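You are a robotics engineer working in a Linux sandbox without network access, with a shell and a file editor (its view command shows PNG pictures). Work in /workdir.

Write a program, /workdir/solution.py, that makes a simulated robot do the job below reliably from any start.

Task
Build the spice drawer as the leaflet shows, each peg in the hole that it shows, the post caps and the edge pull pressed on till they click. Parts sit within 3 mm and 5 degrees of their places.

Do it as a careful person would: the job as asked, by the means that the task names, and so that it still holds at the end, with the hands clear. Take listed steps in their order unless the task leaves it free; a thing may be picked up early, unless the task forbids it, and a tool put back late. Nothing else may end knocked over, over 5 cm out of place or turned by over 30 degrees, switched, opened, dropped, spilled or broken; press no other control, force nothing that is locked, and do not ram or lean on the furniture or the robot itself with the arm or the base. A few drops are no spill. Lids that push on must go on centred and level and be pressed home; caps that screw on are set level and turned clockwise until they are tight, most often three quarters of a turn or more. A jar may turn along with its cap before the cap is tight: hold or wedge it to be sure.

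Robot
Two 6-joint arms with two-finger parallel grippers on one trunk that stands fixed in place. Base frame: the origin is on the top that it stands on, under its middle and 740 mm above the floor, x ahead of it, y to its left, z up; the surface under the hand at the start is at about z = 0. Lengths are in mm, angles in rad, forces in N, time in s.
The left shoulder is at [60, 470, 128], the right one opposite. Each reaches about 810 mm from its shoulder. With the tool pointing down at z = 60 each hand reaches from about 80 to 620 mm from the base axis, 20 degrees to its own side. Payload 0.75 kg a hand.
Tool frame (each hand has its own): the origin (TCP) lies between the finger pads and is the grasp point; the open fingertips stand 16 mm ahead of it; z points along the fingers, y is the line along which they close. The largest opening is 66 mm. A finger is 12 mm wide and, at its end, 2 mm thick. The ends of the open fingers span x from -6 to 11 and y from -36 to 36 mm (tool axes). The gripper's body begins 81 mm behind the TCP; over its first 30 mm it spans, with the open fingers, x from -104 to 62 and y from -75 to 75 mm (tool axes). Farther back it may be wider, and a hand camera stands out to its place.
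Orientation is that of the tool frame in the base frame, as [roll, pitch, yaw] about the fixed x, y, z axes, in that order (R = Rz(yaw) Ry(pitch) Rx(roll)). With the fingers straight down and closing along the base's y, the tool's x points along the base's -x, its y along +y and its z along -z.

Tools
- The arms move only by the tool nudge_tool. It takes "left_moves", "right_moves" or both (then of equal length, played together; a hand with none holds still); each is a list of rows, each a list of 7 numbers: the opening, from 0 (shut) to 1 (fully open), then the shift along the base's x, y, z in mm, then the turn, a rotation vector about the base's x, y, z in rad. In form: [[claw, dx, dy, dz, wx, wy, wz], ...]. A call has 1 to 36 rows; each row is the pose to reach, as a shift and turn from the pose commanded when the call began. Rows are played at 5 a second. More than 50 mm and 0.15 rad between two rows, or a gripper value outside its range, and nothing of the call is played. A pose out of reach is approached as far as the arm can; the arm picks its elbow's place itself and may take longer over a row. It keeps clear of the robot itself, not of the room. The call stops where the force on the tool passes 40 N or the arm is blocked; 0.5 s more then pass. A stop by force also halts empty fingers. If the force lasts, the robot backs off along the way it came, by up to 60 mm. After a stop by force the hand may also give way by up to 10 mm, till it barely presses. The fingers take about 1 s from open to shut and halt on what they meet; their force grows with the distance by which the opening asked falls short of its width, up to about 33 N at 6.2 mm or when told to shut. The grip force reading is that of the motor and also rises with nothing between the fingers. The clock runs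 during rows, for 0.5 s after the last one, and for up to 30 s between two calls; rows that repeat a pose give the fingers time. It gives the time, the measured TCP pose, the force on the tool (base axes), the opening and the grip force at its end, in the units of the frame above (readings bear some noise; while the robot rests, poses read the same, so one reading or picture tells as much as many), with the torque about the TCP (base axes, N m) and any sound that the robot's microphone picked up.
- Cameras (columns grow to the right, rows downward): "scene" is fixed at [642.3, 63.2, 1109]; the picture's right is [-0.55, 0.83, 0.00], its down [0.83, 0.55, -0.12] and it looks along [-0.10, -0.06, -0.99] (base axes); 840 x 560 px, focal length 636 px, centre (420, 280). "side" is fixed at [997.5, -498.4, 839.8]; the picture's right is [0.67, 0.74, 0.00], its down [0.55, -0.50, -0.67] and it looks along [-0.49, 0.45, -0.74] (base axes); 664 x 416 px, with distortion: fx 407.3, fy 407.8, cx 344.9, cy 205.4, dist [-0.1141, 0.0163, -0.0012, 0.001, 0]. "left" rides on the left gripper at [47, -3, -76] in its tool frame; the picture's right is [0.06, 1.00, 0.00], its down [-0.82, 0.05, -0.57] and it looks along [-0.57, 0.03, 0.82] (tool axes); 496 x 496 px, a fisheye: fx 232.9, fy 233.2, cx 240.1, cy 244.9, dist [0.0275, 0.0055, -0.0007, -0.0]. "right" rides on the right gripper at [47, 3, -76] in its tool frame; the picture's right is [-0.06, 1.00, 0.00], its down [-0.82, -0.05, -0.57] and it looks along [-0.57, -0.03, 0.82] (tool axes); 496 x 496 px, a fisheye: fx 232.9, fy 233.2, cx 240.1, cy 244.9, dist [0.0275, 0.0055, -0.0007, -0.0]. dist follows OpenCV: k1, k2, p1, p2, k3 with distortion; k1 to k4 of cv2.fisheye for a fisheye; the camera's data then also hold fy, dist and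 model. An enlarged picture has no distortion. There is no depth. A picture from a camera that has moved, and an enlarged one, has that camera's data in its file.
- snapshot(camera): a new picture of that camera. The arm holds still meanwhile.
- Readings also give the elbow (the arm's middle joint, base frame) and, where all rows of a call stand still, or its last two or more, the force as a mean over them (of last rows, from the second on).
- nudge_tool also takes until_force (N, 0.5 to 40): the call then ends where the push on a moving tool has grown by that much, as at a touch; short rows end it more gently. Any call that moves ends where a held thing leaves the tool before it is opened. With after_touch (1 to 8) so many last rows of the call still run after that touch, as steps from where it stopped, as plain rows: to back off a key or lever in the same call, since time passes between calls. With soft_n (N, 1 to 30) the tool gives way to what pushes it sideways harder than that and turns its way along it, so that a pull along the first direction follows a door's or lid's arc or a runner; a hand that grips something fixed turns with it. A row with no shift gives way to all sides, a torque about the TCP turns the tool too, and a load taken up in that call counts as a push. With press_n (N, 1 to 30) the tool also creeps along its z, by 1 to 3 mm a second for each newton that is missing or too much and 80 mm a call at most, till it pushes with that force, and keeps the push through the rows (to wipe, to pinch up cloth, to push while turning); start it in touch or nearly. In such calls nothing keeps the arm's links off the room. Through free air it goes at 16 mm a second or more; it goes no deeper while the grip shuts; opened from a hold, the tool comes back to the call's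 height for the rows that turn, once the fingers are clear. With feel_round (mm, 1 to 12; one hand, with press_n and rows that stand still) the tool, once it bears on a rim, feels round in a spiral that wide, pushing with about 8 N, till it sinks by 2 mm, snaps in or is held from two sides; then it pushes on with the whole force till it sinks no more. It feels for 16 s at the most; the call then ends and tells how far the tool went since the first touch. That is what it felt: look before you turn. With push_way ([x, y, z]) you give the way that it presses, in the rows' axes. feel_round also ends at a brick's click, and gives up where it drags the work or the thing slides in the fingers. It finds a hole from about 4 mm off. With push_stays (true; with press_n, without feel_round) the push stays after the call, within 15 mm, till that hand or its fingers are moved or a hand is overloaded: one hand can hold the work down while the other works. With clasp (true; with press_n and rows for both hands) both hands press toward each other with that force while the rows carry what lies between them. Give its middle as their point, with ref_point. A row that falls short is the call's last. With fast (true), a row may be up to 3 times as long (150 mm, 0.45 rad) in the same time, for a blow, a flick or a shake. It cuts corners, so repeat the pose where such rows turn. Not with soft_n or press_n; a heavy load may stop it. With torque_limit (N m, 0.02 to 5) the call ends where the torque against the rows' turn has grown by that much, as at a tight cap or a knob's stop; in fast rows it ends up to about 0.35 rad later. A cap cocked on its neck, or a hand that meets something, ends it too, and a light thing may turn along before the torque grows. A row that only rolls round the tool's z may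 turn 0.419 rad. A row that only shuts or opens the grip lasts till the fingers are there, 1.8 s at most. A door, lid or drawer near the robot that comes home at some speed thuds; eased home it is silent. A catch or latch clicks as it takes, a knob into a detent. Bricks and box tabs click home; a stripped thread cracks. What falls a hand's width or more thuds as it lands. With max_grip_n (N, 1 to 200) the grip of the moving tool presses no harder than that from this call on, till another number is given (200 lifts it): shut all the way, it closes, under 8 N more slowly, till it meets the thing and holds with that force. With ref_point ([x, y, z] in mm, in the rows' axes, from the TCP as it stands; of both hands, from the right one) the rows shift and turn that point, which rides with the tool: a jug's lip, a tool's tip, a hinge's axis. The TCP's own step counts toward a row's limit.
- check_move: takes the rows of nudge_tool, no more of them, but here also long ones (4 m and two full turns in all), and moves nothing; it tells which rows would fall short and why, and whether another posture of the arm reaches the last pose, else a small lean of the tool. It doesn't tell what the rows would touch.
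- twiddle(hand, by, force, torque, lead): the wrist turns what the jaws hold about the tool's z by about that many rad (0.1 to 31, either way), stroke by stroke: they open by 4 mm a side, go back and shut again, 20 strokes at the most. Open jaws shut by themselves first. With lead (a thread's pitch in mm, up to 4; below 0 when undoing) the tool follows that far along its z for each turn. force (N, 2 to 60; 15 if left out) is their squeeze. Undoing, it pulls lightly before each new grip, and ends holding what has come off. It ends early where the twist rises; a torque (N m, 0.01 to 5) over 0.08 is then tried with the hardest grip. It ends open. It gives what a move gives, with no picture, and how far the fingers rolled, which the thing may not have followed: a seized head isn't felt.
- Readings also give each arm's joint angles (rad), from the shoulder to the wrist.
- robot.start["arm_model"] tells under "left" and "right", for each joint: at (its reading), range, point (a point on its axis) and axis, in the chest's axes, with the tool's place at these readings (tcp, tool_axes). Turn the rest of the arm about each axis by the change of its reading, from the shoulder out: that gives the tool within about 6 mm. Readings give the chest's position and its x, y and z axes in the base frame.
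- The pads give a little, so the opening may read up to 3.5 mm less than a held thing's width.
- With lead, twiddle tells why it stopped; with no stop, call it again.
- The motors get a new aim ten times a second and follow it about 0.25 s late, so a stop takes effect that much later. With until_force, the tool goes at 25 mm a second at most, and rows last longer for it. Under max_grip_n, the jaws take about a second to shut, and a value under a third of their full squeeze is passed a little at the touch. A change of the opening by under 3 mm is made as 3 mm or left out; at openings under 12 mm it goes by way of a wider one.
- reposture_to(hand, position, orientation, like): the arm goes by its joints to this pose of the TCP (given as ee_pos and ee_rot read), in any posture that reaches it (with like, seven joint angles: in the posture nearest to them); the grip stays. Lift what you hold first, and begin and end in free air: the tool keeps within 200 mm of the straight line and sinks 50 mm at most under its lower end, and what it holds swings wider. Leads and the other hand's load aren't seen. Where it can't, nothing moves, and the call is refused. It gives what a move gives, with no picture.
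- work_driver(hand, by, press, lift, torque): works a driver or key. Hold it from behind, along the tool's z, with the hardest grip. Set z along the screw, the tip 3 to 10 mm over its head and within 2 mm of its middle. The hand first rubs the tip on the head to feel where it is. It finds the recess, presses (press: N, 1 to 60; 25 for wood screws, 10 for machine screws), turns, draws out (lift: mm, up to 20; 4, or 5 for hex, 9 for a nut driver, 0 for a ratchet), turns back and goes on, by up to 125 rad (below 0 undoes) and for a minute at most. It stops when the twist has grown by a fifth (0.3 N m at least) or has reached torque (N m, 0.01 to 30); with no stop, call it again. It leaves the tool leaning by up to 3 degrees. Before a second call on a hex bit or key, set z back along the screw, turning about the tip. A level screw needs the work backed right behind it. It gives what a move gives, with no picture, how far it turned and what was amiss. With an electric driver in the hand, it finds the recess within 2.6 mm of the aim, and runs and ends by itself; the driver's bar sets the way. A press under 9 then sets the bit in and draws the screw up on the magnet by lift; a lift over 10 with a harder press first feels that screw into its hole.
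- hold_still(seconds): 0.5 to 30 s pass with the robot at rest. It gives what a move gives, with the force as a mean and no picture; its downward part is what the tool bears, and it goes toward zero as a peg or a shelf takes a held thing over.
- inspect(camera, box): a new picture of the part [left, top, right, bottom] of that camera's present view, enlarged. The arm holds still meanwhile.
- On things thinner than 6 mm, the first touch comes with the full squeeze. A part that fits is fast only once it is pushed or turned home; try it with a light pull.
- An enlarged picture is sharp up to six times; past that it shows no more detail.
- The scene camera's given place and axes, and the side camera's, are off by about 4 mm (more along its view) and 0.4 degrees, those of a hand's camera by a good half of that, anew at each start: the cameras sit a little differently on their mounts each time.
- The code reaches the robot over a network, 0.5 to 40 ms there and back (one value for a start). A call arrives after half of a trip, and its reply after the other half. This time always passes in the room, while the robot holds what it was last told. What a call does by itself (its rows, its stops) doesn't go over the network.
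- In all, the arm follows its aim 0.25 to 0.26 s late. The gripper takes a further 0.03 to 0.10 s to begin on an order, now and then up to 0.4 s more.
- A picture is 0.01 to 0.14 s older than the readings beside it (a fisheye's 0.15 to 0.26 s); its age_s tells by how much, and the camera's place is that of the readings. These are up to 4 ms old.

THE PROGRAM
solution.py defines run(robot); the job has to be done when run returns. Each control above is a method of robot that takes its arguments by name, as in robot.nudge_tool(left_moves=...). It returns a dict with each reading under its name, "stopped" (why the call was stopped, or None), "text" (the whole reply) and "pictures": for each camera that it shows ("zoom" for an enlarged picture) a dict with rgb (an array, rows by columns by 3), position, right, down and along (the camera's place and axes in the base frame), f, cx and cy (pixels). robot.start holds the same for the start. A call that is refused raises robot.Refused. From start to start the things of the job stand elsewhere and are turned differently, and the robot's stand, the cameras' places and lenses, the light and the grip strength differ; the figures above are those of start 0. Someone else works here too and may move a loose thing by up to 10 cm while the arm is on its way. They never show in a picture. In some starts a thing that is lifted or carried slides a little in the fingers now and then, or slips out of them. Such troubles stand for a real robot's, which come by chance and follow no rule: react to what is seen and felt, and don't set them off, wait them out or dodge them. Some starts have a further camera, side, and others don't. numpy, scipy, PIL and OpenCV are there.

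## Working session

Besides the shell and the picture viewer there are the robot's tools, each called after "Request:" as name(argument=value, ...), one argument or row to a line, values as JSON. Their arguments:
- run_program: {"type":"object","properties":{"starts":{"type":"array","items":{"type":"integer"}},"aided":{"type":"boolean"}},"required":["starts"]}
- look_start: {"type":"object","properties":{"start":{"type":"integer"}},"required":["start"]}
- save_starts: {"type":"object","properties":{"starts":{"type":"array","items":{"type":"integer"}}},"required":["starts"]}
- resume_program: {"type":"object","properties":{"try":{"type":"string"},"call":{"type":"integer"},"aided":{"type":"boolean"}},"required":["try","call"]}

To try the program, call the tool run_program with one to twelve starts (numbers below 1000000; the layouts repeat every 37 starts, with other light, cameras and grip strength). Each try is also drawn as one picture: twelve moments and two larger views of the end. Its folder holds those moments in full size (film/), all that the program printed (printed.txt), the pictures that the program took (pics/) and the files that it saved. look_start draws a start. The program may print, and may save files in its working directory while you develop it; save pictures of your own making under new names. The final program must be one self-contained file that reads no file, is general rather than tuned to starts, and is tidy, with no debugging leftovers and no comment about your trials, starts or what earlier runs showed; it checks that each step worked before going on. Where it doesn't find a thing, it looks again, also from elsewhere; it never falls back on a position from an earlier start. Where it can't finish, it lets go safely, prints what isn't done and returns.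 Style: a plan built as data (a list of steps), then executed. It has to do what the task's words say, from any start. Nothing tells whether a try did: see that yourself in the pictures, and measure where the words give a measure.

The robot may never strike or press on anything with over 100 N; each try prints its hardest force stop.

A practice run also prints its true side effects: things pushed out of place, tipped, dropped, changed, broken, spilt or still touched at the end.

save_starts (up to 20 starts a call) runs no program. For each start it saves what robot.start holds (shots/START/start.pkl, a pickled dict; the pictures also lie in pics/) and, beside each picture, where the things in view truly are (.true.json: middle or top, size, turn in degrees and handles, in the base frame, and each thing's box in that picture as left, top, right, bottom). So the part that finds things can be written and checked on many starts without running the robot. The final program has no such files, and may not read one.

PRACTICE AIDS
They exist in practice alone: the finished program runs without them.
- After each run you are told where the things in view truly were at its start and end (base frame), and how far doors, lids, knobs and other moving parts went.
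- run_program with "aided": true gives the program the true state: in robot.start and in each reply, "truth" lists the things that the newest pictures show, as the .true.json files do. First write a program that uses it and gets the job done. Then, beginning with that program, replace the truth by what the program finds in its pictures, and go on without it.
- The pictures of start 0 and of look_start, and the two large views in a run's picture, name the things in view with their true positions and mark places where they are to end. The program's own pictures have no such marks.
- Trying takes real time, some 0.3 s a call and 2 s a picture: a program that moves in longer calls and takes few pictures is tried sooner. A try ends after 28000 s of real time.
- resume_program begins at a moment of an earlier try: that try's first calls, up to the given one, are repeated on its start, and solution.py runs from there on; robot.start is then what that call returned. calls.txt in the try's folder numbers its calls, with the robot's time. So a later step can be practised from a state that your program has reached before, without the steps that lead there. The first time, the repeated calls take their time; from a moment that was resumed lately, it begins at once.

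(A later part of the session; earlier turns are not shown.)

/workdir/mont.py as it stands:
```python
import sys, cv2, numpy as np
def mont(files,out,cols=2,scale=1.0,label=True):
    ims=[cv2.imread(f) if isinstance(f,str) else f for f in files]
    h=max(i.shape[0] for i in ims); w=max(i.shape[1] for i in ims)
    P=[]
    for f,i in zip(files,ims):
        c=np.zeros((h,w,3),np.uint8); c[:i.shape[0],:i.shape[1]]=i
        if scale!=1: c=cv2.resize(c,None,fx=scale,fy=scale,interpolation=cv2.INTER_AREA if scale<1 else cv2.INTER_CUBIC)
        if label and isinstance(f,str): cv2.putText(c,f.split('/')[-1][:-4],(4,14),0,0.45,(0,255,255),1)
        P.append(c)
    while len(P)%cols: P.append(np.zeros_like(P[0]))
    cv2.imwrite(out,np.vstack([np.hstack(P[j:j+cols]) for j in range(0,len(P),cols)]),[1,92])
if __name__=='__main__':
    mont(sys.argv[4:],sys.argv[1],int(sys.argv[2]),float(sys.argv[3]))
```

```bash
cd /workdir && cat src/survey.py src/carry.py src/devhooks.py
```

```text
# ---------------------------------------------------------------- taking stock

LEAFLET_LEAN = rot_y(-29.5 * DEG)
IN_RACK = [(BACK_KIND, at(-100, 0, 0, -90)), (RIBBED_KIND, at(-50, 0, 0, -90)), (PLAIN_KIND, at(0, 0, 0, 90)), (LONG_KIND, at(50, 0, 0, 90)),
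           (SHORT_KIND, at(100, -75, 0, 90)), (SHORT_KIND, at(100, 75, 0, 90)), (FRONT_KIND, at(-150, 0, 0, 90))]
ON_TRAY = ([(CAP_KIND, at(40, y, 8.1)) for y in TRAY_ROW] + [(POST_KIND, at(-100, y)) for y in TRAY_ROW]
           + [(PULL_KIND, at(105, 0, 17.2))] + [(PEG_KIND, at(-30, y)) for y in TRAY_ROW])
RESTS = {PEG_KIND: [at(0, 0, 12)],
         FRONT_KIND: [SAME, at(0, 0, 8) @ rot_x(np.pi / 2)]}
ON_A_TOP = (8, 8, 0.3, 0.1, 0.1, 3)


def clear_the_view(cell):
    """Lifts each arm from the shoulder and swings it to its own side."""
    for arm in cell.arms.values():
        q = arm.read_joints()
        reach = norm(arm.T[:2, 3] - SHOULDER[arm.hand][:2])
        arm.swing(q - [0, max(0.02, (350 - arm.T[2, 3]) / reach), 0, 0, 0, 0], PARKED[arm.hand])
        arm.renew_aim()


def find_board(cell):
    """Finds the drawer bottom, and sets the scene camera's pose right by it."""
    view = cell.link.picture("scene")
    board = Body(BOTTOM, spot_board(view, cell.scene)[0], (20, 20, 0.01, 0.01, 0.01, 5))
    Sight([view], Body(None, cell.scene), [board]).refine((5, 3))
    camera = Body(None, cell.scene, (4, 4, 8, 0.4, 0.4, 0.4))
    if Sight([cell.link.close_up("scene", cell.scene, apply(board.T, BOTTOM.corners))], camera, [board]).refine((12, 6, 3, 2)) < SEEN:
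        raise Trouble("the drawer bottom wasn't found")
    cell.scene, cell.board, cell.wood = camera.T, cell.add(BOTTOM_KIND, board.T), wood_tint(view, camera.T, board.T)
    return view


def unexplained(cell, view, colour):
    """How much each pixel looks like the colour, leaving out the known parts and the leaflet."""
    known = np.zeros((view.height, view.width), np.uint8)
    for thing in cell.things:
        if thing.kind.colour:
            paint(known, view, cell.scene, thing.kind.shape, thing.T)
    return likeness(view.tint - cell.wood, colour) * (1 - cv2.dilate(known, np.ones((3, 3))))


def best_fit(cell, shape, poses, sigma, pivot=SAME):
    """Of rough poses of a shape, the one that fits a close-up best, as a body."""
    bodies = []
    for T in poses:
        view = cell.link.close_up("scene", cell.scene, apply(T, shape.corners), 4.0)
        sight, _ = cell.sight([view], Body(None, cell.scene), {})
        bodies.append(Body(shape, T, sigma, pivot=pivot if pivot is not None else inv(T) @ pose(apply(T, shape.middle))))
        sight.bodies.append(bodies[-1])
        sight.best_of(bodies[-1], sight.search(bodies[-1], offset_grid((9, 1), (9, 1), 0, 0, 0, (4, 1)), view, bodies[-1:], slack=3))
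        shown('fit', sight, {None: bodies[-1]}, [None])  #dev
    return max(bodies, key=lambda body: body.score, default=Body(shape, SAME))


def read_leaflet(cell, view):
    """Finds the leaflet and gives the holes that it shows for the pegs."""
    rough = spot(view, cell.scene, unexplained(cell, view, "grey"), LEAFLET, turned([LEAFLET_LEAN], range(-15, 16, 3)), 2)
    sheet = best_fit(cell, LEAFLET, [T for _, T in rough], (15, 15, 0.5, 0.2, 1, 3), inv(LEAFLET_LEAN))
    cell.add(LEAFLET_KIND, sheet.T)
    drawing = apply(sheet.T, [(0, y, z) for y in (70, 185) for z in (0, 100)])
    holes = read_drawing(cell.link.close_up("scene", cell.scene, drawing), cell.scene, sheet.T)
    if holes is None:
        raise Trouble("the leaflet couldn't be read")
    return holes


def find_holder(cell, view, kind, top, places, marks):
    """Finds the rack or the tray by the first few parts on it, and then checks each of its places for a part."""
    group = Group([(k.shape, T) for k, T in places[:marks]])
    rough = spot(view, cell.scene, unexplained(cell, view, places[0][0].colour), group, turned([at(0, 0, top)], range(-24, 25, 3)), 3)
    body = best_fit(cell, Group([(group, SAME), (kind.shape, SAME)]), [T for score, T in rough if score > 0.7 * rough[0][0]], ON_A_TOP, None)
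    if body.score < SEEN:
        raise Trouble(f"the {kind.name} wasn't found")
    holder = cell.add(kind, body.T)
    parts = [cell.add(k, body.T @ T) for k, T in places]
    bodies = cell.from_above({part: (1, 1, 0.2, 0.3, 0.3, 1) for part in parts}, [holder])
    for part in parts:
        if bodies[part].score > SEEN:
            part.put(bodies[part].T)
        else:
            cell.things.remove(part)


def turn_about_if_wrong(cell, part, views, camera, arm=None):
    """Turns a ribbed panel end for end in the mind if the pictures clearly show its ribs so; says whether they did."""
    ribs = Shape([b for b in part.kind.shape.boxes if b[1, 2] == RIB_HEIGHT])
    middle = apply(part.T, part.kind.shape.middle * (1, 0, 1))
    ways, evidence = [part.T, turned_about(part.T, middle, np.pi * max(part.T[:3, 1:3].T, key=lambda axis: abs(axis[2])))], []
    for T in ways:
        part.put(T)
        sight, _ = cell.sight(views, Body(None, camera), {}, arm=arm)
        sight.bodies.append(Body(ribs, T, (0.5, 0.5, 0.5, 0.1, 0.1, 0.1)))
        sight.refine((5, 3))
        evidence.append((sight.bodies[-1].score - 0.3) * sight.bodies[-1].count)
    log('  ribs', part.kind.name, np.array(evidence))  #dev
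    wrong = evidence[1] > evidence[0] + 10
    part.put(ways[int(wrong)])
    return wrong


def hunt(cell, view, kind):
    """Looks all over the table for one more part of a kind, in each way that it can rest; gives it, or None."""
    stances = turned(RESTS[kind], range(0, 180, 4) if kind is not PEG_KIND else [0])
    rough = spot(view, cell.scene, unexplained(cell, view, kind.colour), kind.shape, stances, 4)
    poses = [T for score, T in rough if score > max(0.15, 0.7 * rough[0][0])]
    body = best_fit(cell, kind.shape, poses, (8, 8, 1, 3, 3, 4), None)
    if body.score < SEEN:
        return None
    ray = apply(body.T, kind.shape.middle) - cell.scene[:3, 3]
    part = cell.add(kind, shifted(body.T, -ray / ray[2] * apply(body.T, kind.shape.corners)[:, 2].min()))
    if kind in RIBBED_KINDS:
        turn_about_if_wrong(cell, part, [cell.link.close_up("scene", cell.scene, [apply(part.T, kind.shape.middle)], 5.0)], cell.scene)
    return part


def calibrate(cell, arm):
    """Has a hand look at its own fingers and at the drawer bottom from a few sides, to learn where it truly is."""
    side = SIDE[arm.hand]
    for offset, heading, pitch in [((10, 110, 190), -0.6, 0.45), ((-30, 60, 140), -1.4, 0.6), ((40, 110, 120), -0.3, 0.8), ((20, 60, 110), -0.9, 0.75)]:
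        T = tool_pose(cell.board.T[:3, 3] + np.multiply(offset, (1, side, 1)), side * heading, pitch)
        while joints(arm.hand, T)[2] < 0.95:
            T = shifted(T, (-5, 5 * side, 0))
        cell.travel(arm, T)
        view = cell.link.picture(arm.hand)
        if not arm.sightings:
            mount, fingers = Body(None, arm.mount, (2.3, 2.3, 2.3, 0.1, 0.1, 0.1)), Body(OPEN_FINGERS, SAME)
            sight = Sight([view], mount, [fingers])
            if sight.best_of(mount, sight.search(mount, offset_grid((6, 0.7), (6, 0.7), (6, 1.5), 0, 0, 0), view, [fingers], slack=1), (4, 3, 2)) > 0.7:
                log('mount', as_vector(inv(arm.mount) @ mount.T), fingers.score)  #dev
                arm.mount = mount.T
        camera = Body(None, arm.camera, (15, 15, 15, 4, 4, 4))
        sight, bodies = cell.sight([view], camera, {}, [t for t in cell.things if t.kind in (BOTTOM_KIND, TRAY_KIND, PEG_KIND)], arm)
        seen = [b for b in bodies.values() if b.used]
        grid = offset_grid(0, 0, (8, 8), (4, 0.7), (4, 0.7), (3, 1)) if arm.sightings else offset_grid(0, 0, (15, 15), (11, 1), (11, 1), (8, 2))
        share = sight.best_of(camera, sight.search(camera, grid, view, seen, slack=3, keep=3 if arm.sightings else 8) + [camera.T], (12, 8, 4, 2))
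        shown('cal', sight, bodies, [])  #dev
        if share > 0.5:
            before = arm.camera  #dev
            arm.learn(camera.T, camera.spread)
            log('  cal %.2f' % share, vec(inv(before) @ camera.T), vec(inv(arm.camera) @ camera.T))  #dev
    if len(arm.sightings) < 2:
        raise Trouble(f"the {arm.hand} hand couldn't make out the drawer bottom")
    cell.park(arm)


def take_stock(cell):
    """Finds everything on the table and calibrates the arms; gives the holes for the pegs."""
    clear_the_view(cell)
    view = find_board(cell)
    holes = read_leaflet(cell, view)
    find_holder(cell, view, RACK_KIND, RACK_TOP, IN_RACK, 3)
    find_holder(cell, view, TRAY_KIND, TRAY_TOP, ON_TRAY, 8)
    for kind, count in ((FRONT_KIND, 1), (PEG_KIND, 4)):
        for _ in range(count - sum(t.kind is kind for t in cell.things)):
            hunt(cell, view, kind)
    for arm in cell.arms.values():
        calibrate(cell, arm)
    return holes


# ---------------------------------------------------------------- picking up, passing and carrying

NEARBY = offset_grid((6, 1), (6, 1), (4, 2), 0, 0, (2, 2))
SLID = offset_grid((5, 1), (1, 1), (5, 1), 0, (7.5, 1.5), 0)
SLID_FAR = offset_grid((24, 1.5), 0, (24, 1.5), 0, (45, 1.5), 0)


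def fixtures(cell):
    return [t for t in cell.things if t.kind in (BOTTOM_KIND, TRAY_KIND, RACK_KIND)]


def around(point, size):
    return np.asarray(point) + corners_of(square(size, -size, size))


def arrive(arm, T, start, tolerance):
    """Comes slowly from start to a tool pose, and once more with its miss made up if that is too large."""
    aim = T
    for _ in range(3):
        arm.go(shifted(start, aim[:3, 3] - T[:3, 3]), speed=12)
        arm.go(aim, speed=5)
        miss = arm.T[:3, 3] - T[:3, 3]
        if (np.abs(miss @ T[:3, :3]) < tolerance).all():
            return
        aim = shifted(aim, -0.5 * miss)


def close_on(arm, part, grip):
    """Shuts the fingers on a part, whose faces then lie flat on the pads."""
    arm.grip(0, rows=2)
    log('  closed', arm.hand[0], arm.width, 'off', vec(inv(arm.T) @ part.T @ grip.G), 'F', arm.reading('grasp_force'))  #dev
    if not -4 < arm.width - grip.width < 2.5:
        arm.grip(grip.width + PICK_SPREAD)
        arm.stand()
        arm.go(arm.T @ at(0, 0, -STAND_OFF), speed=8)
        raise Trouble(f"the fingers didn't close on the {part.kind.name}")
    arm.stand()
    part.put(arm.T @ small_pose(as_vector(inv(arm.T) @ part.T @ grip.G) * (1, 0, 1, 0, 1, 0)) @ inv(grip.G), arm)
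    arm.load, arm.load_width = part, grip.width


def check_hold(arm):
    if arm.width < arm.load_width - 4:
        raise Trouble(f"the {arm.load.kind.name} slipped out of the fingers")


def reach_for(cell, part, grip):
    """Brings the open fingers round a part."""
    arm = cell.arms[grip.hand]
    arm.grip(grip.width + PICK_SPREAD)
    near = part.T @ grip.G @ at(0, 0, -STAND_OFF)
    cell.travel_near(arm, [near @ at(0, 0, -40), shifted(near, 40 * UP), shifted(near @ at(0, 0, -15), 15 * UP), near])
    for look in range(2):
        bodies = cell.from_hand(arm, {part: LEANING if part.kind in (PEG_KIND, POST_KIND) else STANDING}, fixtures(cell), around((part.T @ grip.G)[:3, 3], 35), [(part, NEARBY)] if look == 0 else ())
        if bodies[part].score < SEEN:
            raise Trouble(f"the {part.kind.name} isn't where it was")
        cell.believe(bodies, [] if part.fitted else [part], arm)
        if look == 0:
            if part.kind in RIBBED_KINDS and turn_about_if_wrong(cell, part, cell.last_views, arm.camera, arm):
                raise Trouble(f"the {part.kind.name} stands the other way round")
            arm.go(part.T @ grip.G @ at(0, 0, -STAND_OFF), speed=12)
    arrive(arm, part.T @ grip.G, part.T @ grip.G @ at(0, 0, -20), (2.0, 2.5, 2.0))


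def pick_up(cell, part, grip):
    arm = cell.arms[grip.hand]
    reach_for(cell, part, grip)
    close_on(arm, part, grip)
    arm.go(shifted(arm.T, UP * LIFT), speed=6)
    look_at_load(cell, arm)
    cell.back_off(arm)


def look_at_load(cell, arm, used=(), points=None):
    """Measures how the part lies in the fingers, and where the hand is among the used things."""
    part = arm.load
    for search in (SLID, SLID_FAR):
        check_hold(arm)
        bodies = cell.from_hand(arm, {part: HELD if search is SLID else SHIFTED}, used, around(arm.T[:3, 3], 30) if points is None else points, [(part, search)])
        if bodies[part].score > SEEN:
            return cell.believe(bodies, [part], arm)
    raise Trouble(f"the {part.kind.name} can't be made out in the fingers")


def pass_over(cell, part, meeting, grip):
    giver, taker = part.holder, cell.arms[grip.hand]
    cell.travel(giver, meeting @ inv(part.local))
    look_at_load(cell, giver)
    taker.grip(grip.width + PASS_SPREAD)
    near = part.T @ grip.G @ at(0, 0, -STAND_OFF)
    cell.travel_near(taker, [near @ at(0, 0, -35), near @ at(0, 0, -15), near])
    for back in (STAND_OFF, 25):
        bodies = cell.from_hand(taker, {part: (5, 5, 5, 2, 2, 2)}, (), around((part.T @ grip.G)[:3, 3], 35),
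                                [(part, offset_grid((8, 1), (8, 1), (8, 1), 0, 0, 0))] if back == STAND_OFF else ())
        check_hold(giver)
        if bodies[part].score < SEEN:
            raise Trouble(f"the {part.kind.name} can't be made out for the hand-over")
        taker.bias = squared_up(part.T @ inv(bodies[part].T) @ taker.bias)
        if back == STAND_OFF:
            taker.go(part.T @ grip.G @ at(0, 0, -STAND_OFF + 8), speed=12)
    arrive(taker, part.T @ grip.G, part.T @ grip.G @ at(0, 0, -20), (1.5, 2.5, 1.5))
    close_on(taker, part, grip)
    giver.load = None
    giver.relax()
    giver.grip(giver.load_width + RELEASE_SPREAD, rows=2)
    giver.stand()
    giver.go(giver.T @ at(0, 0, -STAND_OFF - 15), speed=10)
    check_hold(taker)
    cell.park(giver)


def find_route(cell, step):
    """A part for the step, be it in a hand or at rest, and the way for it to the hand that can fit it."""
    kind, obstacles, ends = step.kind, cell.obstacles(), {}
    for hand in SIDE:
        ends[hand] = grips_at(hand, kind, cell.board.T @ step.release, step.rise, RELEASE_SPREAD, obstacles, kind.blindness())
        ends[hand].cost += step.strain(hand, cell.board.T, ends[hand].G)
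    for arm in cell.arms.values():
        if arm.load:
            cost = step.costs(cell, arm).min()
            grip = Grips(arm.hand, inv(arm.load.local)[None], np.array([arm.load_width]), np.zeros(1))
            return arm.load, best_route(kind, [Route(cost, [grip[0]], [])], {arm.hand: grip}, ends, obstacles)
    best = None, Route(np.inf, [], [])
    for most in (1, 3):
        for part in cell.loose(kind):
            best = min(best, (part, route_from_rest(kind, part.T, ends, cell.obstacles(part), most)), key=lambda way: way[1].cost)
            if best[1].cost < 1:
                break
        if np.isfinite(best[1].cost):
            break
    return best


def fetch(cell, step):
    """Gets a part for the step into the hand that can fit it; gives that arm."""
    if not cell.loose(step.kind):
        raise Trouble(f"no {step.kind.name} was found")
    part, route = find_route(cell, step)
    if np.isinf(route.cost):
        raise NoWay(f"there is no way to get a {step.kind.name} to its place")
    log(' route %.1f' % route.cost, part.T[:3, 3], [(g.hand[0], g.G[:3, 3], 'h%.0f p%.2f r%d' % (np.arctan2(g.G[1, 2], g.G[0, 2]) / DEG, np.arccos(-g.G[2, 2]), g.G[2, 0] > 0)) for g in route.grips])  #dev
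    if not isinstance(part.holder, Arm):
        pick_up(cell, part, route.grips[0])
    for meeting, grip in zip(route.meetings, route.grips[1:]):
        pass_over(cell, part, meeting, grip)
    return part.holder


def set_down(cell, arm):
    """Lays what a hand holds on a free spot of the table, as flat as it can, and lets go of it."""
    part = arm.load
    grid = np.meshgrid(np.arange(200, 651, 50), SIDE[arm.hand] * np.arange(100, 551, 50), np.arange(-150, 181, 30) * DEG)
    x, y, yaw = (a.ravel() for a in grid)
    poses = np.concatenate([pose(np.c_[x, y, 0 * x]) @ rot_z(yaw) @ rest for rest in part.kind.rests + [pose(R=part.T[:3, :3])]])
    poses[:, 2, 3] -= (poses[:, 2, :3] @ part.kind.shape.corners.T).min(1) + poses[:, 2, 3]
    cost = access_cost(arm.hand, poses @ inv(part.local), arm.load_width, LIFT, RELEASE_SPREAD, cell.obstacles())
    room = part.kind.shape.blocks.at(shifted(poses, UP * 20)).clearance(cell.obstacles(), 20.0)
    room = np.minimum(room, part.kind.shape.blocks.at(poses).clearance(Blocks.joined([t.kind.shape.blocks.at(t.T) for t in cell.things if t is not part]), 20.0))
    T = poses[np.argmin(np.minimum(cost, 1e3) + 1e3 * (room < 15) + np.linspace(0, 5, len(poses)))]
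    cell.travel(arm, shifted(T, UP * LIFT) @ inv(part.local))
    arm.bear([T @ inv(part.local)], -UP, (0, 0, 0), speed=4)
    release(arm, T)


def release(arm, T, holder=None):
    """Opens the fingers on a part that rests at T, and draws them back."""
    arm.relax()
    arm.load.put(T, holder)
    arm.load = None
    arm.grip(arm.load_width + RELEASE_SPREAD, rows=2)
    arm.go(arm.T @ at(0, 0, -STAND_OFF), speed=7)

import pickle, os, time, traceback
np.set_printoptions(precision=1, suppress=True, linewidth=220)
LOG=open(os.environ.get('DEVLOG','log.txt'),'w'); T0=time.time(); CALLS=[0]; SHOT=[0]; PICDIR=os.environ.get('DEVPIC','seen'); os.makedirs(PICDIR,exist_ok=True)
TRUTH=[]
def log(*a): print(*a,file=LOG,flush=True)
def vec(T): d=as_vector(T); return np.r_[d[:3],d[3:]/DEG]
def called(name,arguments,reply):
    CALLS[0]+=1
    if reply.get('truth'): TRUTH[:]=reply['truth']
    extra=[l[:260] for l in reply['text'].split('\n') if l.strip() and not l.startswith(('left_','right_','time','chest','Picture','picture'))]
    if name not in('snapshot','inspect') and (reply.get('stopped') or any(k in reply['text'] for k in('ound','click','thud'))): log('   !',CALLS[0],name,extra)
def overlay(sight,view,scale=1):
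    im=np.ascontiguousarray((255*(view.rgb[...,::-1]/255.)**.7).astype(np.uint8))
    if scale!=1: im=cv2.resize(im,None,fx=scale,fy=scale,interpolation=cv2.INTER_CUBIC)
    for b in sight.bodies:
        if not b.used: continue
        P,D=sight.outline(b,view,6/scale)
        if not len(P): continue
        _,uv,n=sight.normals(b,view,P,D); pl,st=sight.steps(view,uv,n,3)
        for p,o in zip(uv,((st>FAINT*1.5)&(np.abs(pl)<1.3)).any(1)):
            q=np.round((p+.5)*scale-.5).astype(int); im[q[1]:q[1]+2,q[0]:q[0]+2]=(0,255,0) if o else (255,0,255)
    return im
def shown(tag,sight,bodies,free):
    SHOT[0]+=1; ims=[overlay(sight,v,1 if v.width>600 else 1.3) for v in sight.views]
    cv2.imwrite('%s/%03d.jpg'%(PICDIR,SHOT[0]),np.hstack(ims),[1,85])
    txt=[]
    for t,b in bodies.items():
        if isinstance(t,Arm):
            if b.sigma is not None: txt.append('cam %s'%vec(inv(t.camera)@b.T))
        elif b.used and t is None: txt.append('%.2f/%d %s'%(b.score,b.count,vec(b.T)))
        elif b.used and b.count:
            s='%s %.2f/%d'%(t.kind.name.split()[0],b.score,b.count)
            if t not in free and t.kind is not BOTTOM_KIND and (b.score>.4 or b.count<40): continue
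            if t in free:
                before=inv(t.holder.camera_in_tool)@t.local if b.riding else t.T; s+=' %s'%vec(inv(before@b.pivot)@b.T@b.pivot)
                W=(sight.camera.T@b.T) if b.riding else b.T; s+=truly(t,W)
            txt.append(s)
    log('  #%d'%SHOT[0],tag,*txt)
KINDS={k.name:k for k in list(globals().values()) if isinstance(k,Kind)}
ARM_KEYS='mount error sightings bias aim meant aim_known trim push lead claw load_width'.split()
def snapshot_state(cell):
    def ref(h): return None if h is None else h.hand if isinstance(h,Arm) else cell.things.index(h)
    return dict(things=[(t.kind.name,t.local,ref(t.holder),t.fitted) for t in cell.things],board=ref(cell.board),scene=cell.scene,wood=cell.wood,calls=CALLS[0],
        now={k:v for k,v in cell.link.now.items() if k not in('pictures','text','arm_model','truth')},
        lenses={k:dict(v.__dict__,cache={},rgb=None) for k,v in cell.link.lenses.items()},
        arms={h:dict({k:getattr(a,k) for k in ARM_KEYS},load=ref(a.load)) for h,a in cell.arms.items()})
def checkpoint(cell,tag,**extra):
    pickle.dump(dict(snapshot_state(cell),extra=extra),open('cp_%s.pkl'%tag,'wb'))
    log('== checkpoint',tag,'call',CALLS[0],'robot time',cell.link.now['time'],'real %.0f'%(time.time()-T0),'cpu %.0f'%time.process_time())
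def dump(cell,arm,views,free,used,searches):
    if os.environ.get('DEVLOG'): return
    import hashlib; ix=cell.things.index
    pickle.dump(dict(snapshot_state(cell),hand=arm.hand,views=[dict(v.__dict__,cache={},rgb=hashlib.md5(np.ascontiguousarray(v.rgb).tobytes()).hexdigest()) for v in views],
        free={ix(t):s for t,s in free.items()},used=[ix(t) for t in used],searches=[(ix(t),np.abs(o).max(0)) for t,o in searches]),open('%s/%03d.pkl'%(PICDIR,SHOT[0]+1),'wb'))
def restore(robot,path):
    d=pickle.load(open(path,'rb')); cell=Cell.__new__(Cell); L=cell.link=Link.__new__(Link); L.robot=robot; L.now=dict(robot.start if robot else d['now']); L.lenses={}
    for k,v in d['lenses'].items(): L.lenses[k]=View.__new__(View); L.lenses[k].__dict__.update(v)
    cell.arms={h:Arm(L,h) for h in SIDE}; cell.scene,cell.wood,cell.random=d['scene'],d['wood'],np.random.default_rng(0); CALLS[0]=d['calls']
    cell.things=[Thing(KINDS[k],T) for k,T,_,_ in d['things']]
    def ref(h): return None if h is None else cell.arms[h] if isinstance(h,str) else cell.things[h]
    for t,(_,_,h,f) in zip(cell.things,d['things']): t.holder,t.fitted=ref(h),f
    for h,a in cell.arms.items(): a.__dict__.update(d['arms'][h]); a.load=ref(a.load)
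    cell.board=ref(d['board']); return cell,d.get('extra',d)
MISSES=[]
def missed(arm,miss):
    d=(jacobian(arm.hand,arm.meant)@miss)[:3]; MISSES.append((arm.hand,arm.load.kind.name if arm.load else '',arm.meant,miss,arm.trim,d))
    if norm(d)>3.5: log('   miss',arm.hand[0],d,(miss*1e3).round())
def truly(t,W):
    same=[x for x in TRUTH if t.kind.name in x['name']]
    if not same: return ''
    m=apply(W,t.kind.shape.middle); x=min(same,key=lambda x:norm(x['centre']-m))
    return ' err%s'%(m-x['centre'])
```

```bash
cd /workdir && cat src/work.py; cat exp/run.py; cat dev.py
```

```text
# ---------------------------------------------------------------- fitting the parts

SINK = 6.0


@dataclass
class Step:
    """One part to fit: its place on the drawer bottom, how it goes in, and the heights over its place at which it may catch.
    It is let go drop mm over its place, and brought in with its outer side lowered by the angle dip."""
    kind: Kind
    place: np.ndarray
    how: object
    ledges: tuple
    drop: float = 0.0
    dip: float = 0.0
    part: Thing = None

    def __str__(self):
        return f"the {self.kind.name} at ({self.place[0, 3]:.0f}, {self.place[1, 3]:.0f}) on the drawer bottom"

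    @property
    def release(self):
        return shifted(self.place, UP * self.drop)

    @property
    def rise(self):
        return self.ledges[0] + 14 - self.drop

    @property
    def outward(self):
        return unit(np.sign(self.place[:3, 3]) * (1, 1, 0))

    def strain(self, hand, board, G):
        """What it costs a hand with these grips to dip the part."""
        dipped = turned_about(self.place, self.place[:3, 3], np.cross(UP, self.outward) * self.dip)
        return awkwardness(joints(hand, board @ dipped @ G)) / 2 if self.dip else 0.0

    def costs(self, cell, arm):
        """What it costs an arm to fit its load as it holds it, for each turn that leaves the part the same."""
        G = self.kind.turns @ inv(arm.load.local)
        cost = access_cost(arm.hand, cell.board.T @ self.release @ G, arm.load_width, self.rise, RELEASE_SPREAD, cell.obstacles())
        return cost + self.strain(arm.hand, cell.board.T, G)


class Fitting:
    """An arm with a part, over the place where the part belongs. Offsets are poses of the part in the frame of that place."""

    def __init__(self, cell, arm, step):
        self.cell, self.arm, self.step, self.part = cell, arm, step, arm.load
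        places = step.place @ step.kind.turns
        reach = reach_cost(arm.hand, cell.board.T @ places @ inv(self.part.local), 0)
        self.place = places[np.argmin(np.minimum(step.costs(cell, arm), 50 + np.minimum(reach, 50)))]
        self.outward = step.outward @ self.place[:3, :3]
        cell.travel_near(arm, [self.tool(at(0, 0, step.ledges[0] + extra)) for extra in (45, 32, 20, 14)])
        self.look(np.zeros(3))

    @property
    def goal(self):
        return self.cell.board.T @ self.place

    @property
    def offset(self):
        return inv(self.goal) @ self.part.T

    def tool(self, offset):
        return self.goal @ offset @ inv(self.part.local)

    def where(self, point):
        """How far a point of the part is from where it belongs."""
        return apply(self.offset, point) - point

    def look(self, nose):
        points = np.vstack([around(apply(T, nose), 22) for T in (self.part.T, self.goal @ at(0, 0, self.step.ledges[0]))])
        look_at_load(self.cell, self.arm, self.cell.drawer, points)
        state(self, 'look', nose)  #dev

    def try_bearing(self, offsets, point, force=None, aside=(0, 0, 0), speed=2.0):
        """Goes through the offsets with a point of the part pressing down (lightly, unless a force is given) and aside."""
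        point = apply(self.part.local, point)
        force = SINK / self.arm.give(point)[2, 2] if force is None else force
        ran = self.arm.bear([self.tool(o) for o in offsets], self.goal[:3, :3] @ aside - UP * force, point, speed)
        check_hold(self.arm)
        return ran

    def bear(self, *how, **more):
        if not self.try_bearing(*how, **more):
            raise Trouble(f"the {self.part.kind.name} met with too much force")

    def rub(self, nose, offset, strokes):
        """Sets the nose down as in offset, and runs through the strokes till it sinks in."""
        ledge = (apply(offset, nose) - nose)[2]
        for stroke in [[SAME]] + strokes:
            self.bear([move @ offset for move in stroke], nose)
            state(self, 'rub', nose)  #dev
            if self.where(nose)[2] < ledge - SINK / 2:
                return
        raise Trouble(f"the {self.part.kind.name} didn't find its way in")

    def check_seat(self, *points):
        for point in points:
            miss = self.where(point)
            if miss[2] > self.step.drop + (6 if self.step.drop else 3) or norm(miss[:2]) > 6:
                raise Trouble(f"the {self.part.kind.name} didn't go home")


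def state(job, tag, nose=(0, 0, 0)):  #dev
    log('  ', tag, job.where(nose), 'tilt', vec(job.offset)[3:], 'F', np.array(job.arm.reading('wrist_force')), 'call', CALLS[0])  #dev


def push_in(job):
    """Pegs and posts: lowers the part on to its hole, and rubs it round till it sinks in."""
    arm, ledge = job.arm, job.step.ledges[0]
    nose = np.array([0, 0, -ledge])
    arm.go(job.tool(at(0, 0, ledge + 14)), speed=8)
    job.look(nose)
    arm.go(job.tool(at(0, 0, ledge + 3)), speed=3)
    state(job, 'near', nose)  #dev
    ring = np.exp(1j * np.linspace(0, 2 * np.pi, 13))
    job.rub(nose, at(0, 0, ledge), [[at(radius * p.real, radius * p.imag) for p in ring] + [SAME] for radius in (1.5, 3, 4.5, 6, 8)])
    job.bear([at(*job.where(nose)[:2])], nose, 6.0)
    state(job, 'home', nose)  #dev
    job.check_seat(nose)


def slide_in(job):
    """Panels: at each ledge, works first one end in and then the other, and lowers the part home."""
    arm, ledges = job.arm, job.step.ledges
    first, second = sorted(job.part.kind.noses, key=lambda nose: -unit(apply(inv(arm.camera) @ job.part.T, nose))[2])
    along = unit(first - second)
    across = np.cross(UP, along)

    def slanted(height, other_height, shift):
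        return shifted(turned_about(SAME, first, across * (other_height - height) / norm(first - second)), UP * height + along * shift)

    def sweeps(nose, pivot, shifts):
        def move(aside, shift):
            swung = turned_about(SAME, pivot, np.cross(nose - pivot, across) * aside / norm(nose - pivot) ** 2)
            return shifted(swung if nose is second else pose(across * aside), along * shift)
        return [[move(side * width, shift), move(0, shift)] for width, shift in zip((2.5, 4, 6, 8, 9), shifts) for side in (1, -1)]

    arm.go(job.tool(slanted(ledges[0] + 12, ledges[0] + 22, -2)), speed=8)
    job.look(first)
    for ledge in ledges:
        job.bear([slanted(ledge + 3, ledge + 13, -2)], first, 0.0, speed=3)
        state(job, 'near', first)  #dev
        job.rub(first, slanted(ledge, ledge + 10, -2), sweeps(first, second, (0, 0, -1, 1, -2)))
        job.bear([slanted(ledge - 6, ledge + 4, -2), slanted(ledge - 6, ledge + 3, 2.5)], first, 0.0)
        job.look(first)
        state(job, 'near2', second)  #dev
        job.rub(second, slanted(ledge - 6, ledge, 2.5), sweeps(second, first, (0, 0, 1.5, -1.5, 3)))
        job.bear([slanted(ledge - 9, ledge - 8, 1)], first, 0.0)
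        job.look(first)
    middle = apply(inv(job.part.local), (0, 0, 0))
    job.bear([at(0, 0, job.step.drop)], middle, 0.0 if job.step.drop else 4.0, speed=4)
    state(job, 'home', first)  #dev
    job.look(first)
    job.check_seat(first, second)


def hook_over(job, nose, slant=SAME):
    """Dips a rim over the outer side of its seat, draws it in against that side, and levels it till the inner rim drops too."""
    ledge, out = job.step.ledges[0], job.outward

    def dipped(aside, height, share=1.0):
        return shifted(turned_about(SAME, nose, np.cross(UP, out) * job.step.dip * share) @ slant, out * aside + UP * height)

    job.arm.go(job.tool(dipped(0, ledge + 14, 0.5)), speed=8)
    job.look(nose)
    job.arm.go(job.tool(dipped(5, ledge + 6)), speed=3)
    state(job, 'near', nose)  #dev
    job.bear([dipped(5, ledge)], nose, 1.2)
    state(job, 'down', nose)  #dev
    for pull in (2.0, 3.0):
        job.bear([dipped(-3, ledge)], nose, 1.2, -pull * out)
        state(job, 'drawn', nose)  #dev
        job.bear([dipped(-3, ledge, -0.2)], nose, 1.5, -pull * out)
        state(job, 'level', nose)  #dev
        job.bear([dipped(0, ledge - 4, 0)], nose, 2.0)
        state(job, 'back', nose)  #dev
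        if job.where(nose)[2] < ledge - 3:
            return
    raise Trouble(f"the {job.part.kind.name} didn't slip over its seat")


def press_home(job):
    """Presses harder and harder, keeping the part centred, till it has been felt to snap down."""
    aside, levels, middle = np.zeros(2), [], np.zeros(3)
    for force in range(4, 41, 4):
        if not job.try_bearing([at(*aside, 1)], middle, force):
            break
        aside -= 0.7 * job.where(middle)[:2]
        levels.append(job.where(middle)[2])
        state(job, 'force %d' % force)  #dev
        felt = job.arm.reading("wrist_force")[2]
        if felt > (27 if (np.diff(levels[1:]) < -0.6).any() else 33) or levels[-1] < -3:
            break
    job.arm.relax()
    job.look(middle)
    job.check_seat(middle)


def cap_on(job):
    hook_over(job, np.array([0, 0, -job.step.ledges[0]]))
    press_home(job)


def pull_on(job):
    """Sets the pull astride the front with one end low, slides that end against the end of the notch, and lowers the other."""
    along = np.array([0, 1, 0]) * np.sign((inv(job.goal) @ job.arm.T)[1, 2] + 1e-9) * -1
    end = 40 * along
    slant = shifted(turned_about(SAME, end, np.cross(UP, along) * 4 * DEG), -4 * along)
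    hook_over(job, end - UP * job.step.ledges[0], slant)
    job.bear([slant], end, 2.0)
    state(job, 'sunk', end)  #dev
    job.look(end)
    job.bear([shifted(slant, 6 * along)], end, 1.5, 1.5 * along)
    state(job, 'slid', end)  #dev
    job.bear([pose(2 * along)], np.zeros(3), 2.0, 1.0 * along)
    state(job, 'flat', end)  #dev
    job.look(end)
    press_home(job)


def fit_part(cell, step):
    """Fetches a part, fits it, lets go and checks how it sits."""
    arm = fetch(cell, step)
    job = Fitting(cell, arm, step)
    step.how(job)
    part, part.fitted = job.part, True
    release(arm, job.goal, cell.board)
    body = cell.from_hand(arm, {part: (2, 2, 3, 2, 2, 3)}, cell.drawer, around(apply(arm.T, (0, 0, STAND_OFF)), 40))[part]
    distance, angle = gap(body.T, job.goal)
    if body.score < SEEN or distance > 4 or angle > 6 * DEG:
        log('  NOT SEATED?', body.score, distance, angle / DEG)  #dev
    step.part = part
    cell.park(arm)


# ---------------------------------------------------------------- sliding the drawer within reach

FINGERTIP, SQUEEZE = np.array([0.0, 0.0, 14.0]), 8.0


def stances(cell, steps):
    """Poses for the drawer near its present one, with a cost for how hard the steps that are left would be there; the best first."""
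    start = cell.board.T
    poses = np.array([pose((x, y, 0)) @ start @ rot_z(degrees * DEG) for x in (0, -10, -20, -30) for y in range(-24, 25, 12) for degrees in range(-24, 25, 3)])
    others = Blocks.joined([t.kind.shape.blocks.at(t.T) for t in cell.things if t not in cell.drawer])
    room = np.min([BOTTOM.blocks.at(np.array([blend(start, T, s) for T in poses])).clearance(others) for s in (0.5, 1)], 0)
    distance, angle = np.array([gap(start, T) for T in poses]).T
    cost = np.where(distance + angle > 1e-3, 1 + 2 * ramp(room, 10, 4) + 100 * (room < 3) + distance / 40 + angle, 0)
    built = [BOTTOM.blocks]
    for step in steps:
        if step.part is None:
            G, width, weakness = step.kind.grips
            G = (step.kind.turns[:, None] @ G).reshape(-1, 4, 4)
            width, weakness = np.tile(width, len(step.kind.turns)), np.tile(weakness + step.kind.blindness(), len(step.kind.turns))
            some = cell.random.permutation(np.flatnonzero((G[:, 2, 2] < 0) & (weakness < 4)))[:500]
            weakness = weakness[some] + tightness(step.release @ G[some], width[some], RELEASE_SPREAD, Blocks.joined(built))
            grips = Grips("", G[some], width[some], weakness).sample(120)
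            least = np.min([(reach_cost(hand, poses[:, None] @ step.release @ grips.G, step.rise) + step.strain(hand, poses[:, None], grips.G)
                             + grips.cost).min(1) for hand in SIDE], 0)
            cost += np.minimum(least, 10) ** 2 / 4
        built.append(step.kind.shape.blocks.at(step.place))
    log('  stance', vec(inv(start) @ poses[cost.argmin()]), '%.1f' % cost.min(), 'room %.1f' % room[cost.argmin()], 'as is %.1f' % cost[(distance + angle).argmin()])  #dev
    return poses[np.argsort(cost)]


def pinch_poses(cell, goal):
    """For each hand, the tool's pose on the drawer bottom with its shut fingers just off the side edge; None if there is no room."""
    board, holds = cell.board, {}
    heading, pitch, roll = (a.ravel() for a in np.meshgrid(np.arange(-180, 180, 10) * DEG, np.arange(0.1, 1.05, 0.1), (0, np.pi)))
    skew = 40 * np.clip(yaw_of(inv(board.T) @ goal) / (10 * DEG), -1, 1)
    for hand, side in SIDE.items():
        tools = np.concatenate([tool_pose((x - side * skew, 148 * side, -10), heading, pitch) @ rot_z(roll) @ pose(-FINGERTIP) for x in (-40, -15, 10)])
        own = Blocks.joined([t.kind.shape.blocks.at(t.local if t.fitted else SAME) for t in cell.drawer])
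        cost = tightness(shifted(tools, (0, 4 * side, 0)), np.zeros(len(tools)), 0, own) + 6 * (tools[:, 1, 2] * side + 0.45) ** 2
        cost += np.max([access_cost(hand, blend(board.T, goal, s) @ tools, 0, 40, 0, cell.obstacles(*cell.drawer)) for s in (0, 0.5, 1)], 0)
        if np.isinf(cost.min()):
            return None
        holds[cell.arms[hand]] = tools[cost.argmin()]
        log('  pinch', hand, '%.1f' % cost.min(), apply(tools[cost.argmin()], FINGERTIP), tools[cost.argmin()][:3, 2] * 10)  #dev
    return holds


def slide_drawer(cell, goal, holds):
    """Pinches the drawer bottom by its side edges between both hands' fingertips and slides it to a new pose."""
    board, start = cell.board, cell.board.T
    for arm, hold in holds.items():
        beside = start @ shifted(hold, (0, 4 * SIDE[arm.hand], 0))
        arm.grip(0)
        cell.travel_near(arm, [beside @ at(0, 0, -back) for back in (70, STAND_OFF)])
        cell.believe(cell.from_hand(arm, {}, cell.drawer + fixtures(cell), around(apply(beside, FINGERTIP), 60)), [], arm)
        arm.go(beside @ at(0, 0, -STAND_OFF), beside, speed=6)
    drag = {arm: np.zeros(3) for arm in holds}

    def push(way, squeeze):
        aims = {arm: arm.aims_along(arm.joints_for(way @ hold), drag[arm] - way[:, :3, 1] * SIDE[arm.hand] * squeeze, FINGERTIP) for arm, hold in holds.items()}
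        if not play(cell.link, aims):
            raise Trouble("the arms met something as they slid the drawer")
        log('  tips', [apply(inv(way[-1]) @ arm.T, FINGERTIP) for arm in holds], [np.array(arm.reading('wrist_force')) for arm in holds], [d.copy() for d in drag.values()])  #dev

    holds = {arm: shifted(hold, (0, -6 * SIDE[arm.hand], 0)) for arm, hold in holds.items()}
    for squeeze in (1.0, SQUEEZE / 2):
        push(np.array([start] * 6), squeeze)
    holds = {arm: inv(start) @ arm.T for arm in holds}
    push(np.array([start] * 6), SQUEEZE)
    tips, done = np.array([apply(hold, FINGERTIP) for hold in holds.values()]), 0.0
    for share in (0.2, 0.5, 0.8, 1, 1, 1):
        meant = blend(start, goal, share)
        push(np.array([blend(start, goal, s) for s in np.linspace(done, share, 9)[1:]] + [meant]), SQUEEZE)
        now = np.array([apply(inv(meant) @ arm.T, FINGERTIP) for arm in holds])
        if abs(norm(now[0] - now[1]) - norm(tips[0] - tips[1])) > 14 or np.abs(now[:, 2] - tips[:, 2]).max() > 10:
            raise Trouble("the drawer bottom slipped from between the fingertips")
        swing = rot_z(np.cross(unit(tips[0] - tips[1]), unit(now[0] - now[1]))[2])
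        board.put(meant @ shifted(swing, (now - apply(swing, tips)).mean(0) * (1, 1, 0)))
        distance, angle = gap(board.T, goal)
        log('  slid', share, vec(inv(meant) @ board.T))  #dev
        if distance < 3 and angle < DEG:
            break
        for arm, tip in zip(holds, tips):
            drag[arm][:2] += 0.8 * np.linalg.solve(arm.give(FINGERTIP)[:2, :2], (apply(meant, tip) - apply(board.T, tip))[:2])
            drag[arm] *= min(1, 0.6 * SQUEEZE / max(norm(drag[arm]), 1e-9))
        done = share
    play(cell.link, {arm: arm.slack_aims() for arm in holds})
    for arm in holds:
        aside = shifted(arm.T, board.T[:3, 1] * 5 * SIDE[arm.hand])
        arm.go(aside, aside @ at(0, 0, -STAND_OFF), speed=6)
    cell.park()
    log('  believed', vec(inv(goal) @ board.T))  #dev
    follow_board(cell)
    log('  seen', vec(inv(goal) @ board.T))  #dev


def bring_within_reach(cell, steps):
    """Slides the drawer, if need be, to where the steps that are left can best be done."""
    for goal in stances(cell, steps)[:12]:
        if max(gap(goal, cell.board.T)) < 1e-3:
            return
        holds = pinch_poses(cell, goal)
        if holds:
            slide_drawer(cell, goal, holds)
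            return

def run(robot):
    try:
        if RESUME: cell,extra=restore(robot,RESUME); holes,first=extra['holes'],extra['next']
        else:
            cell=Cell(robot); holes=take_stock(cell); first=0; checkpoint(cell,'00',holes=holes,next=0)
        steps=plan(holes); order=steps[:8]+[None]+steps[8:]
        for i,step in list(enumerate(order))[first:LAST]:
            if step is None: turn_drawer(cell,best_stance(cell,steps[:8],steps[8:]))
            else:
                log('STEP',i,step.kind.name,step.place[:2,3])
                arm=fetch(cell,step); job=Fitting(cell,arm,step)
                step.how(job); job.let_go()
                cell.from_hand(arm,{job.part:(2,2,3,2,2,3)},[cell.board]+[t for t in cell.things if t.fitted],around(apply(arm.T,(0,0,45)),40))
                if step.crown: press(cell,step,job.part)
                cell.park(arm)
                b=cell.from_above({cell.board:ON_A_TOP}); cell.believe(b,[cell.board])
            checkpoint(cell,'%02d'%(i+1),holes=holes,next=i+1)
    except Exception: log(traceback.format_exc())
    pickle.dump(MISSES,open('misses.pkl','wb'))
import os, json, pickle, glob, sys
for _f in ['geo','cam','shapes','fit','find','kinds','plan']:
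    if os.path.exists(f'/workdir/src/{_f}.py'): exec(compile(open(f'/workdir/src/{_f}.py').read(),f'/workdir/src/{_f}.py','exec'))
from mont import mont
np.set_printoptions(precision=2, suppress=True, linewidth=170)
def loadpic(f):
    p=json.load(open(f[:-4]+'.json')); p['rgb']=cv2.imread(f)[...,::-1].copy(); return p
def bgr(x): return np.ascontiguousarray(x[...,::-1])
def grid_plan(view,cam,frame,x0,x1,y0,y1,z,res,step=10):
    xs=np.arange(x0,x1,res); ys=np.arange(y0,y1,res)
    im=bgr(plan_view(view,cam,frame,xs,ys,z)[0])
    for x in np.arange(np.ceil(x0/step)*step,x1,step):
        r=int(round((x-x0)/res)); im[r,::4]=(255,255,0); cv2.putText(im,'%d'%x,(0,r),0,.35,(0,0,255),1)
    for y in np.arange(np.ceil(y0/step)*step,y1,step):
        c=int(round((y-y0)/res)); im[::4,c]=(255,255,0); cv2.putText(im,'%d'%y,(c,10),0,.35,(0,0,255),1)
    return im
def overlay(sight,view,scale=1,dots=True):
    im=bgr(view.rgb)
    if scale!=1: im=cv2.resize(im,None,fx=scale,fy=scale,interpolation=cv2.INTER_CUBIC)
    for b in sight.bodies:
        if not b.used: continue
        P,D=sight.outline(b,view,5/scale)
        if not len(P): continue
        _,uv,n=sight.normals(b,view,P,D); pl,st=sight.steps(view,uv,n,3)
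        ok=((st>FAINT*1.5)&(np.abs(pl)<1.3)).any(1)
        for p,o in zip(uv,ok):
            q=np.round((p+.5)*scale-.5).astype(int)
            if 0<=q[0]<im.shape[1] and 0<=q[1]<im.shape[0]: im[q[1],q[0]:q[0]+2]=im[q[1]:q[1]+2,q[0]][:1]=(0,255,0) if o else (255,0,255)
    return im
def mkview(d):
    v=View.__new__(View); v.__dict__.update(d); v.cache={}; return v
def load(run=None):
    run=run or sorted(glob.glob('/workdir/runs/*/data.pkl'))[-1][:-9]
    if not os.path.isdir(run): run=glob.glob(f'/workdir/runs/{run}_*')[0]
    S=pickle.load(open(run+'/data.pkl','rb'))
    for s in S:
        if 'view' in s: s['view']=mkview(s['view'])
    return S
def sheet(ims,out='v/a.jpg',cols=3,labels=None):
    h=max(i.shape[0] for i in ims); w=max(i.shape[1] for i in ims); rows=-(-len(ims)//cols)
    M=np.zeros((rows*h,cols*w,3),np.uint8)
    for k,i in enumerate(ims):
        r,c=divmod(k,cols); M[r*h:r*h+i.shape[0],c*w:c*w+i.shape[1]]=i
        if labels: cv2.putText(M,str(labels[k]),(c*w+3,r*h+i.shape[0]-6),0,.5,(0,255,255),1)
    cv2.imwrite('/workdir/'+out,M,[1,88])
def bright(im,g=.6): return (255*(im/255.)**g).astype(np.uint8)
def fit_params(make,p0,sights,iters=3,sig=1.0,reach=4):
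    """make(p)->Shape; sights: list of (Sight, body). Coordinate-free Gauss-Newton over shape params by score sampling."""
    p=np.array(p0,float)
    def score(p,ref=False):
        sh=make(*p); tot=0
        for S,b in sights:
            b.shape=sh
            if ref: S.refine((reach,2))
            for v in S.views:
                P,D=S.outline(b,v,2.0)
                if len(P):
                    pl,st=S.steps(v,*S.normals(b,v,P,D)[1:],3)
                    tot+=(np.clip(st/.1,0,1)*np.exp(-(pl/1.2)**2)).max(1).mean()
        return tot
    for it in range(iters):
        score(p,True)
        for k in range(len(p)):
            ds=np.arange(-10,11)*sig/10/(1+it); sc=[score(p+np.eye(len(p))[k]*d) for d in ds]
            p[k]+=ds[np.argmax(np.convolve(sc,[.25,.5,.25],'same'))]
        print(p,score(p,True))
    return p
def truth(s):
    D=[]
    for f in glob.glob(f'/workdir/shots/{s}/pics/*.true.json'):
        for t in json.load(open(f))['things']:
            if not any(t['name']==u['name'] and t['centre']==u['centre'] for u in D): D.append(t)
    return D
SURVEY=[0,1,3,4,8,13,20,21,23,29,35,36]
class Fake:
    """Scene pictures of a survey run; enlargements are cut from its tiles."""
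    def __init__(s,start,run='018'):
        d=f'/workdir/runs/{run}_start{start}/pics/'; s.p=loadpic(sorted(glob.glob(d+'*_scene.png'))[-1])
        t=[cv2.imread(f)[...,::-1] for f in sorted(glob.glob(d+'*_zoom.png'))]
        s.big=np.vstack([np.hstack(t[4*i:4*i+4]) for i in range(4)]); s.k=s.big.shape[1]/s.p['rgb'].shape[1]
        s.hands={h:loadpic(sorted(glob.glob(d+f'*_{h}.png'))[-1]) for h in ('left','right')}
    def picture(s,camera,box=None):
        if camera!='scene': return View(s.hands[camera])
        if box is None: return View(s.p)
        l,t,r,b=[int(round(x)) for x in box]; h,w=s.p['rgb'].shape[:2]; z=w/(r-l); m=s.k/z
        M=np.array([[m,0,l*s.k+.5*m-.5],[0,m,t*s.k+.5*m-.5]])
        src=cv2.GaussianBlur(s.big,(0,0),.4*m) if m>1.2 else s.big
        rgb=cv2.warpAffine(src,M,(w,h),flags=cv2.INTER_CUBIC|cv2.WARP_INVERSE_MAP)
        return View(dict(s.p,rgb=rgb,f=s.p['f']*z,cx=(s.p['cx']-l)*z,cy=(s.p['cy']-t)*z))
```

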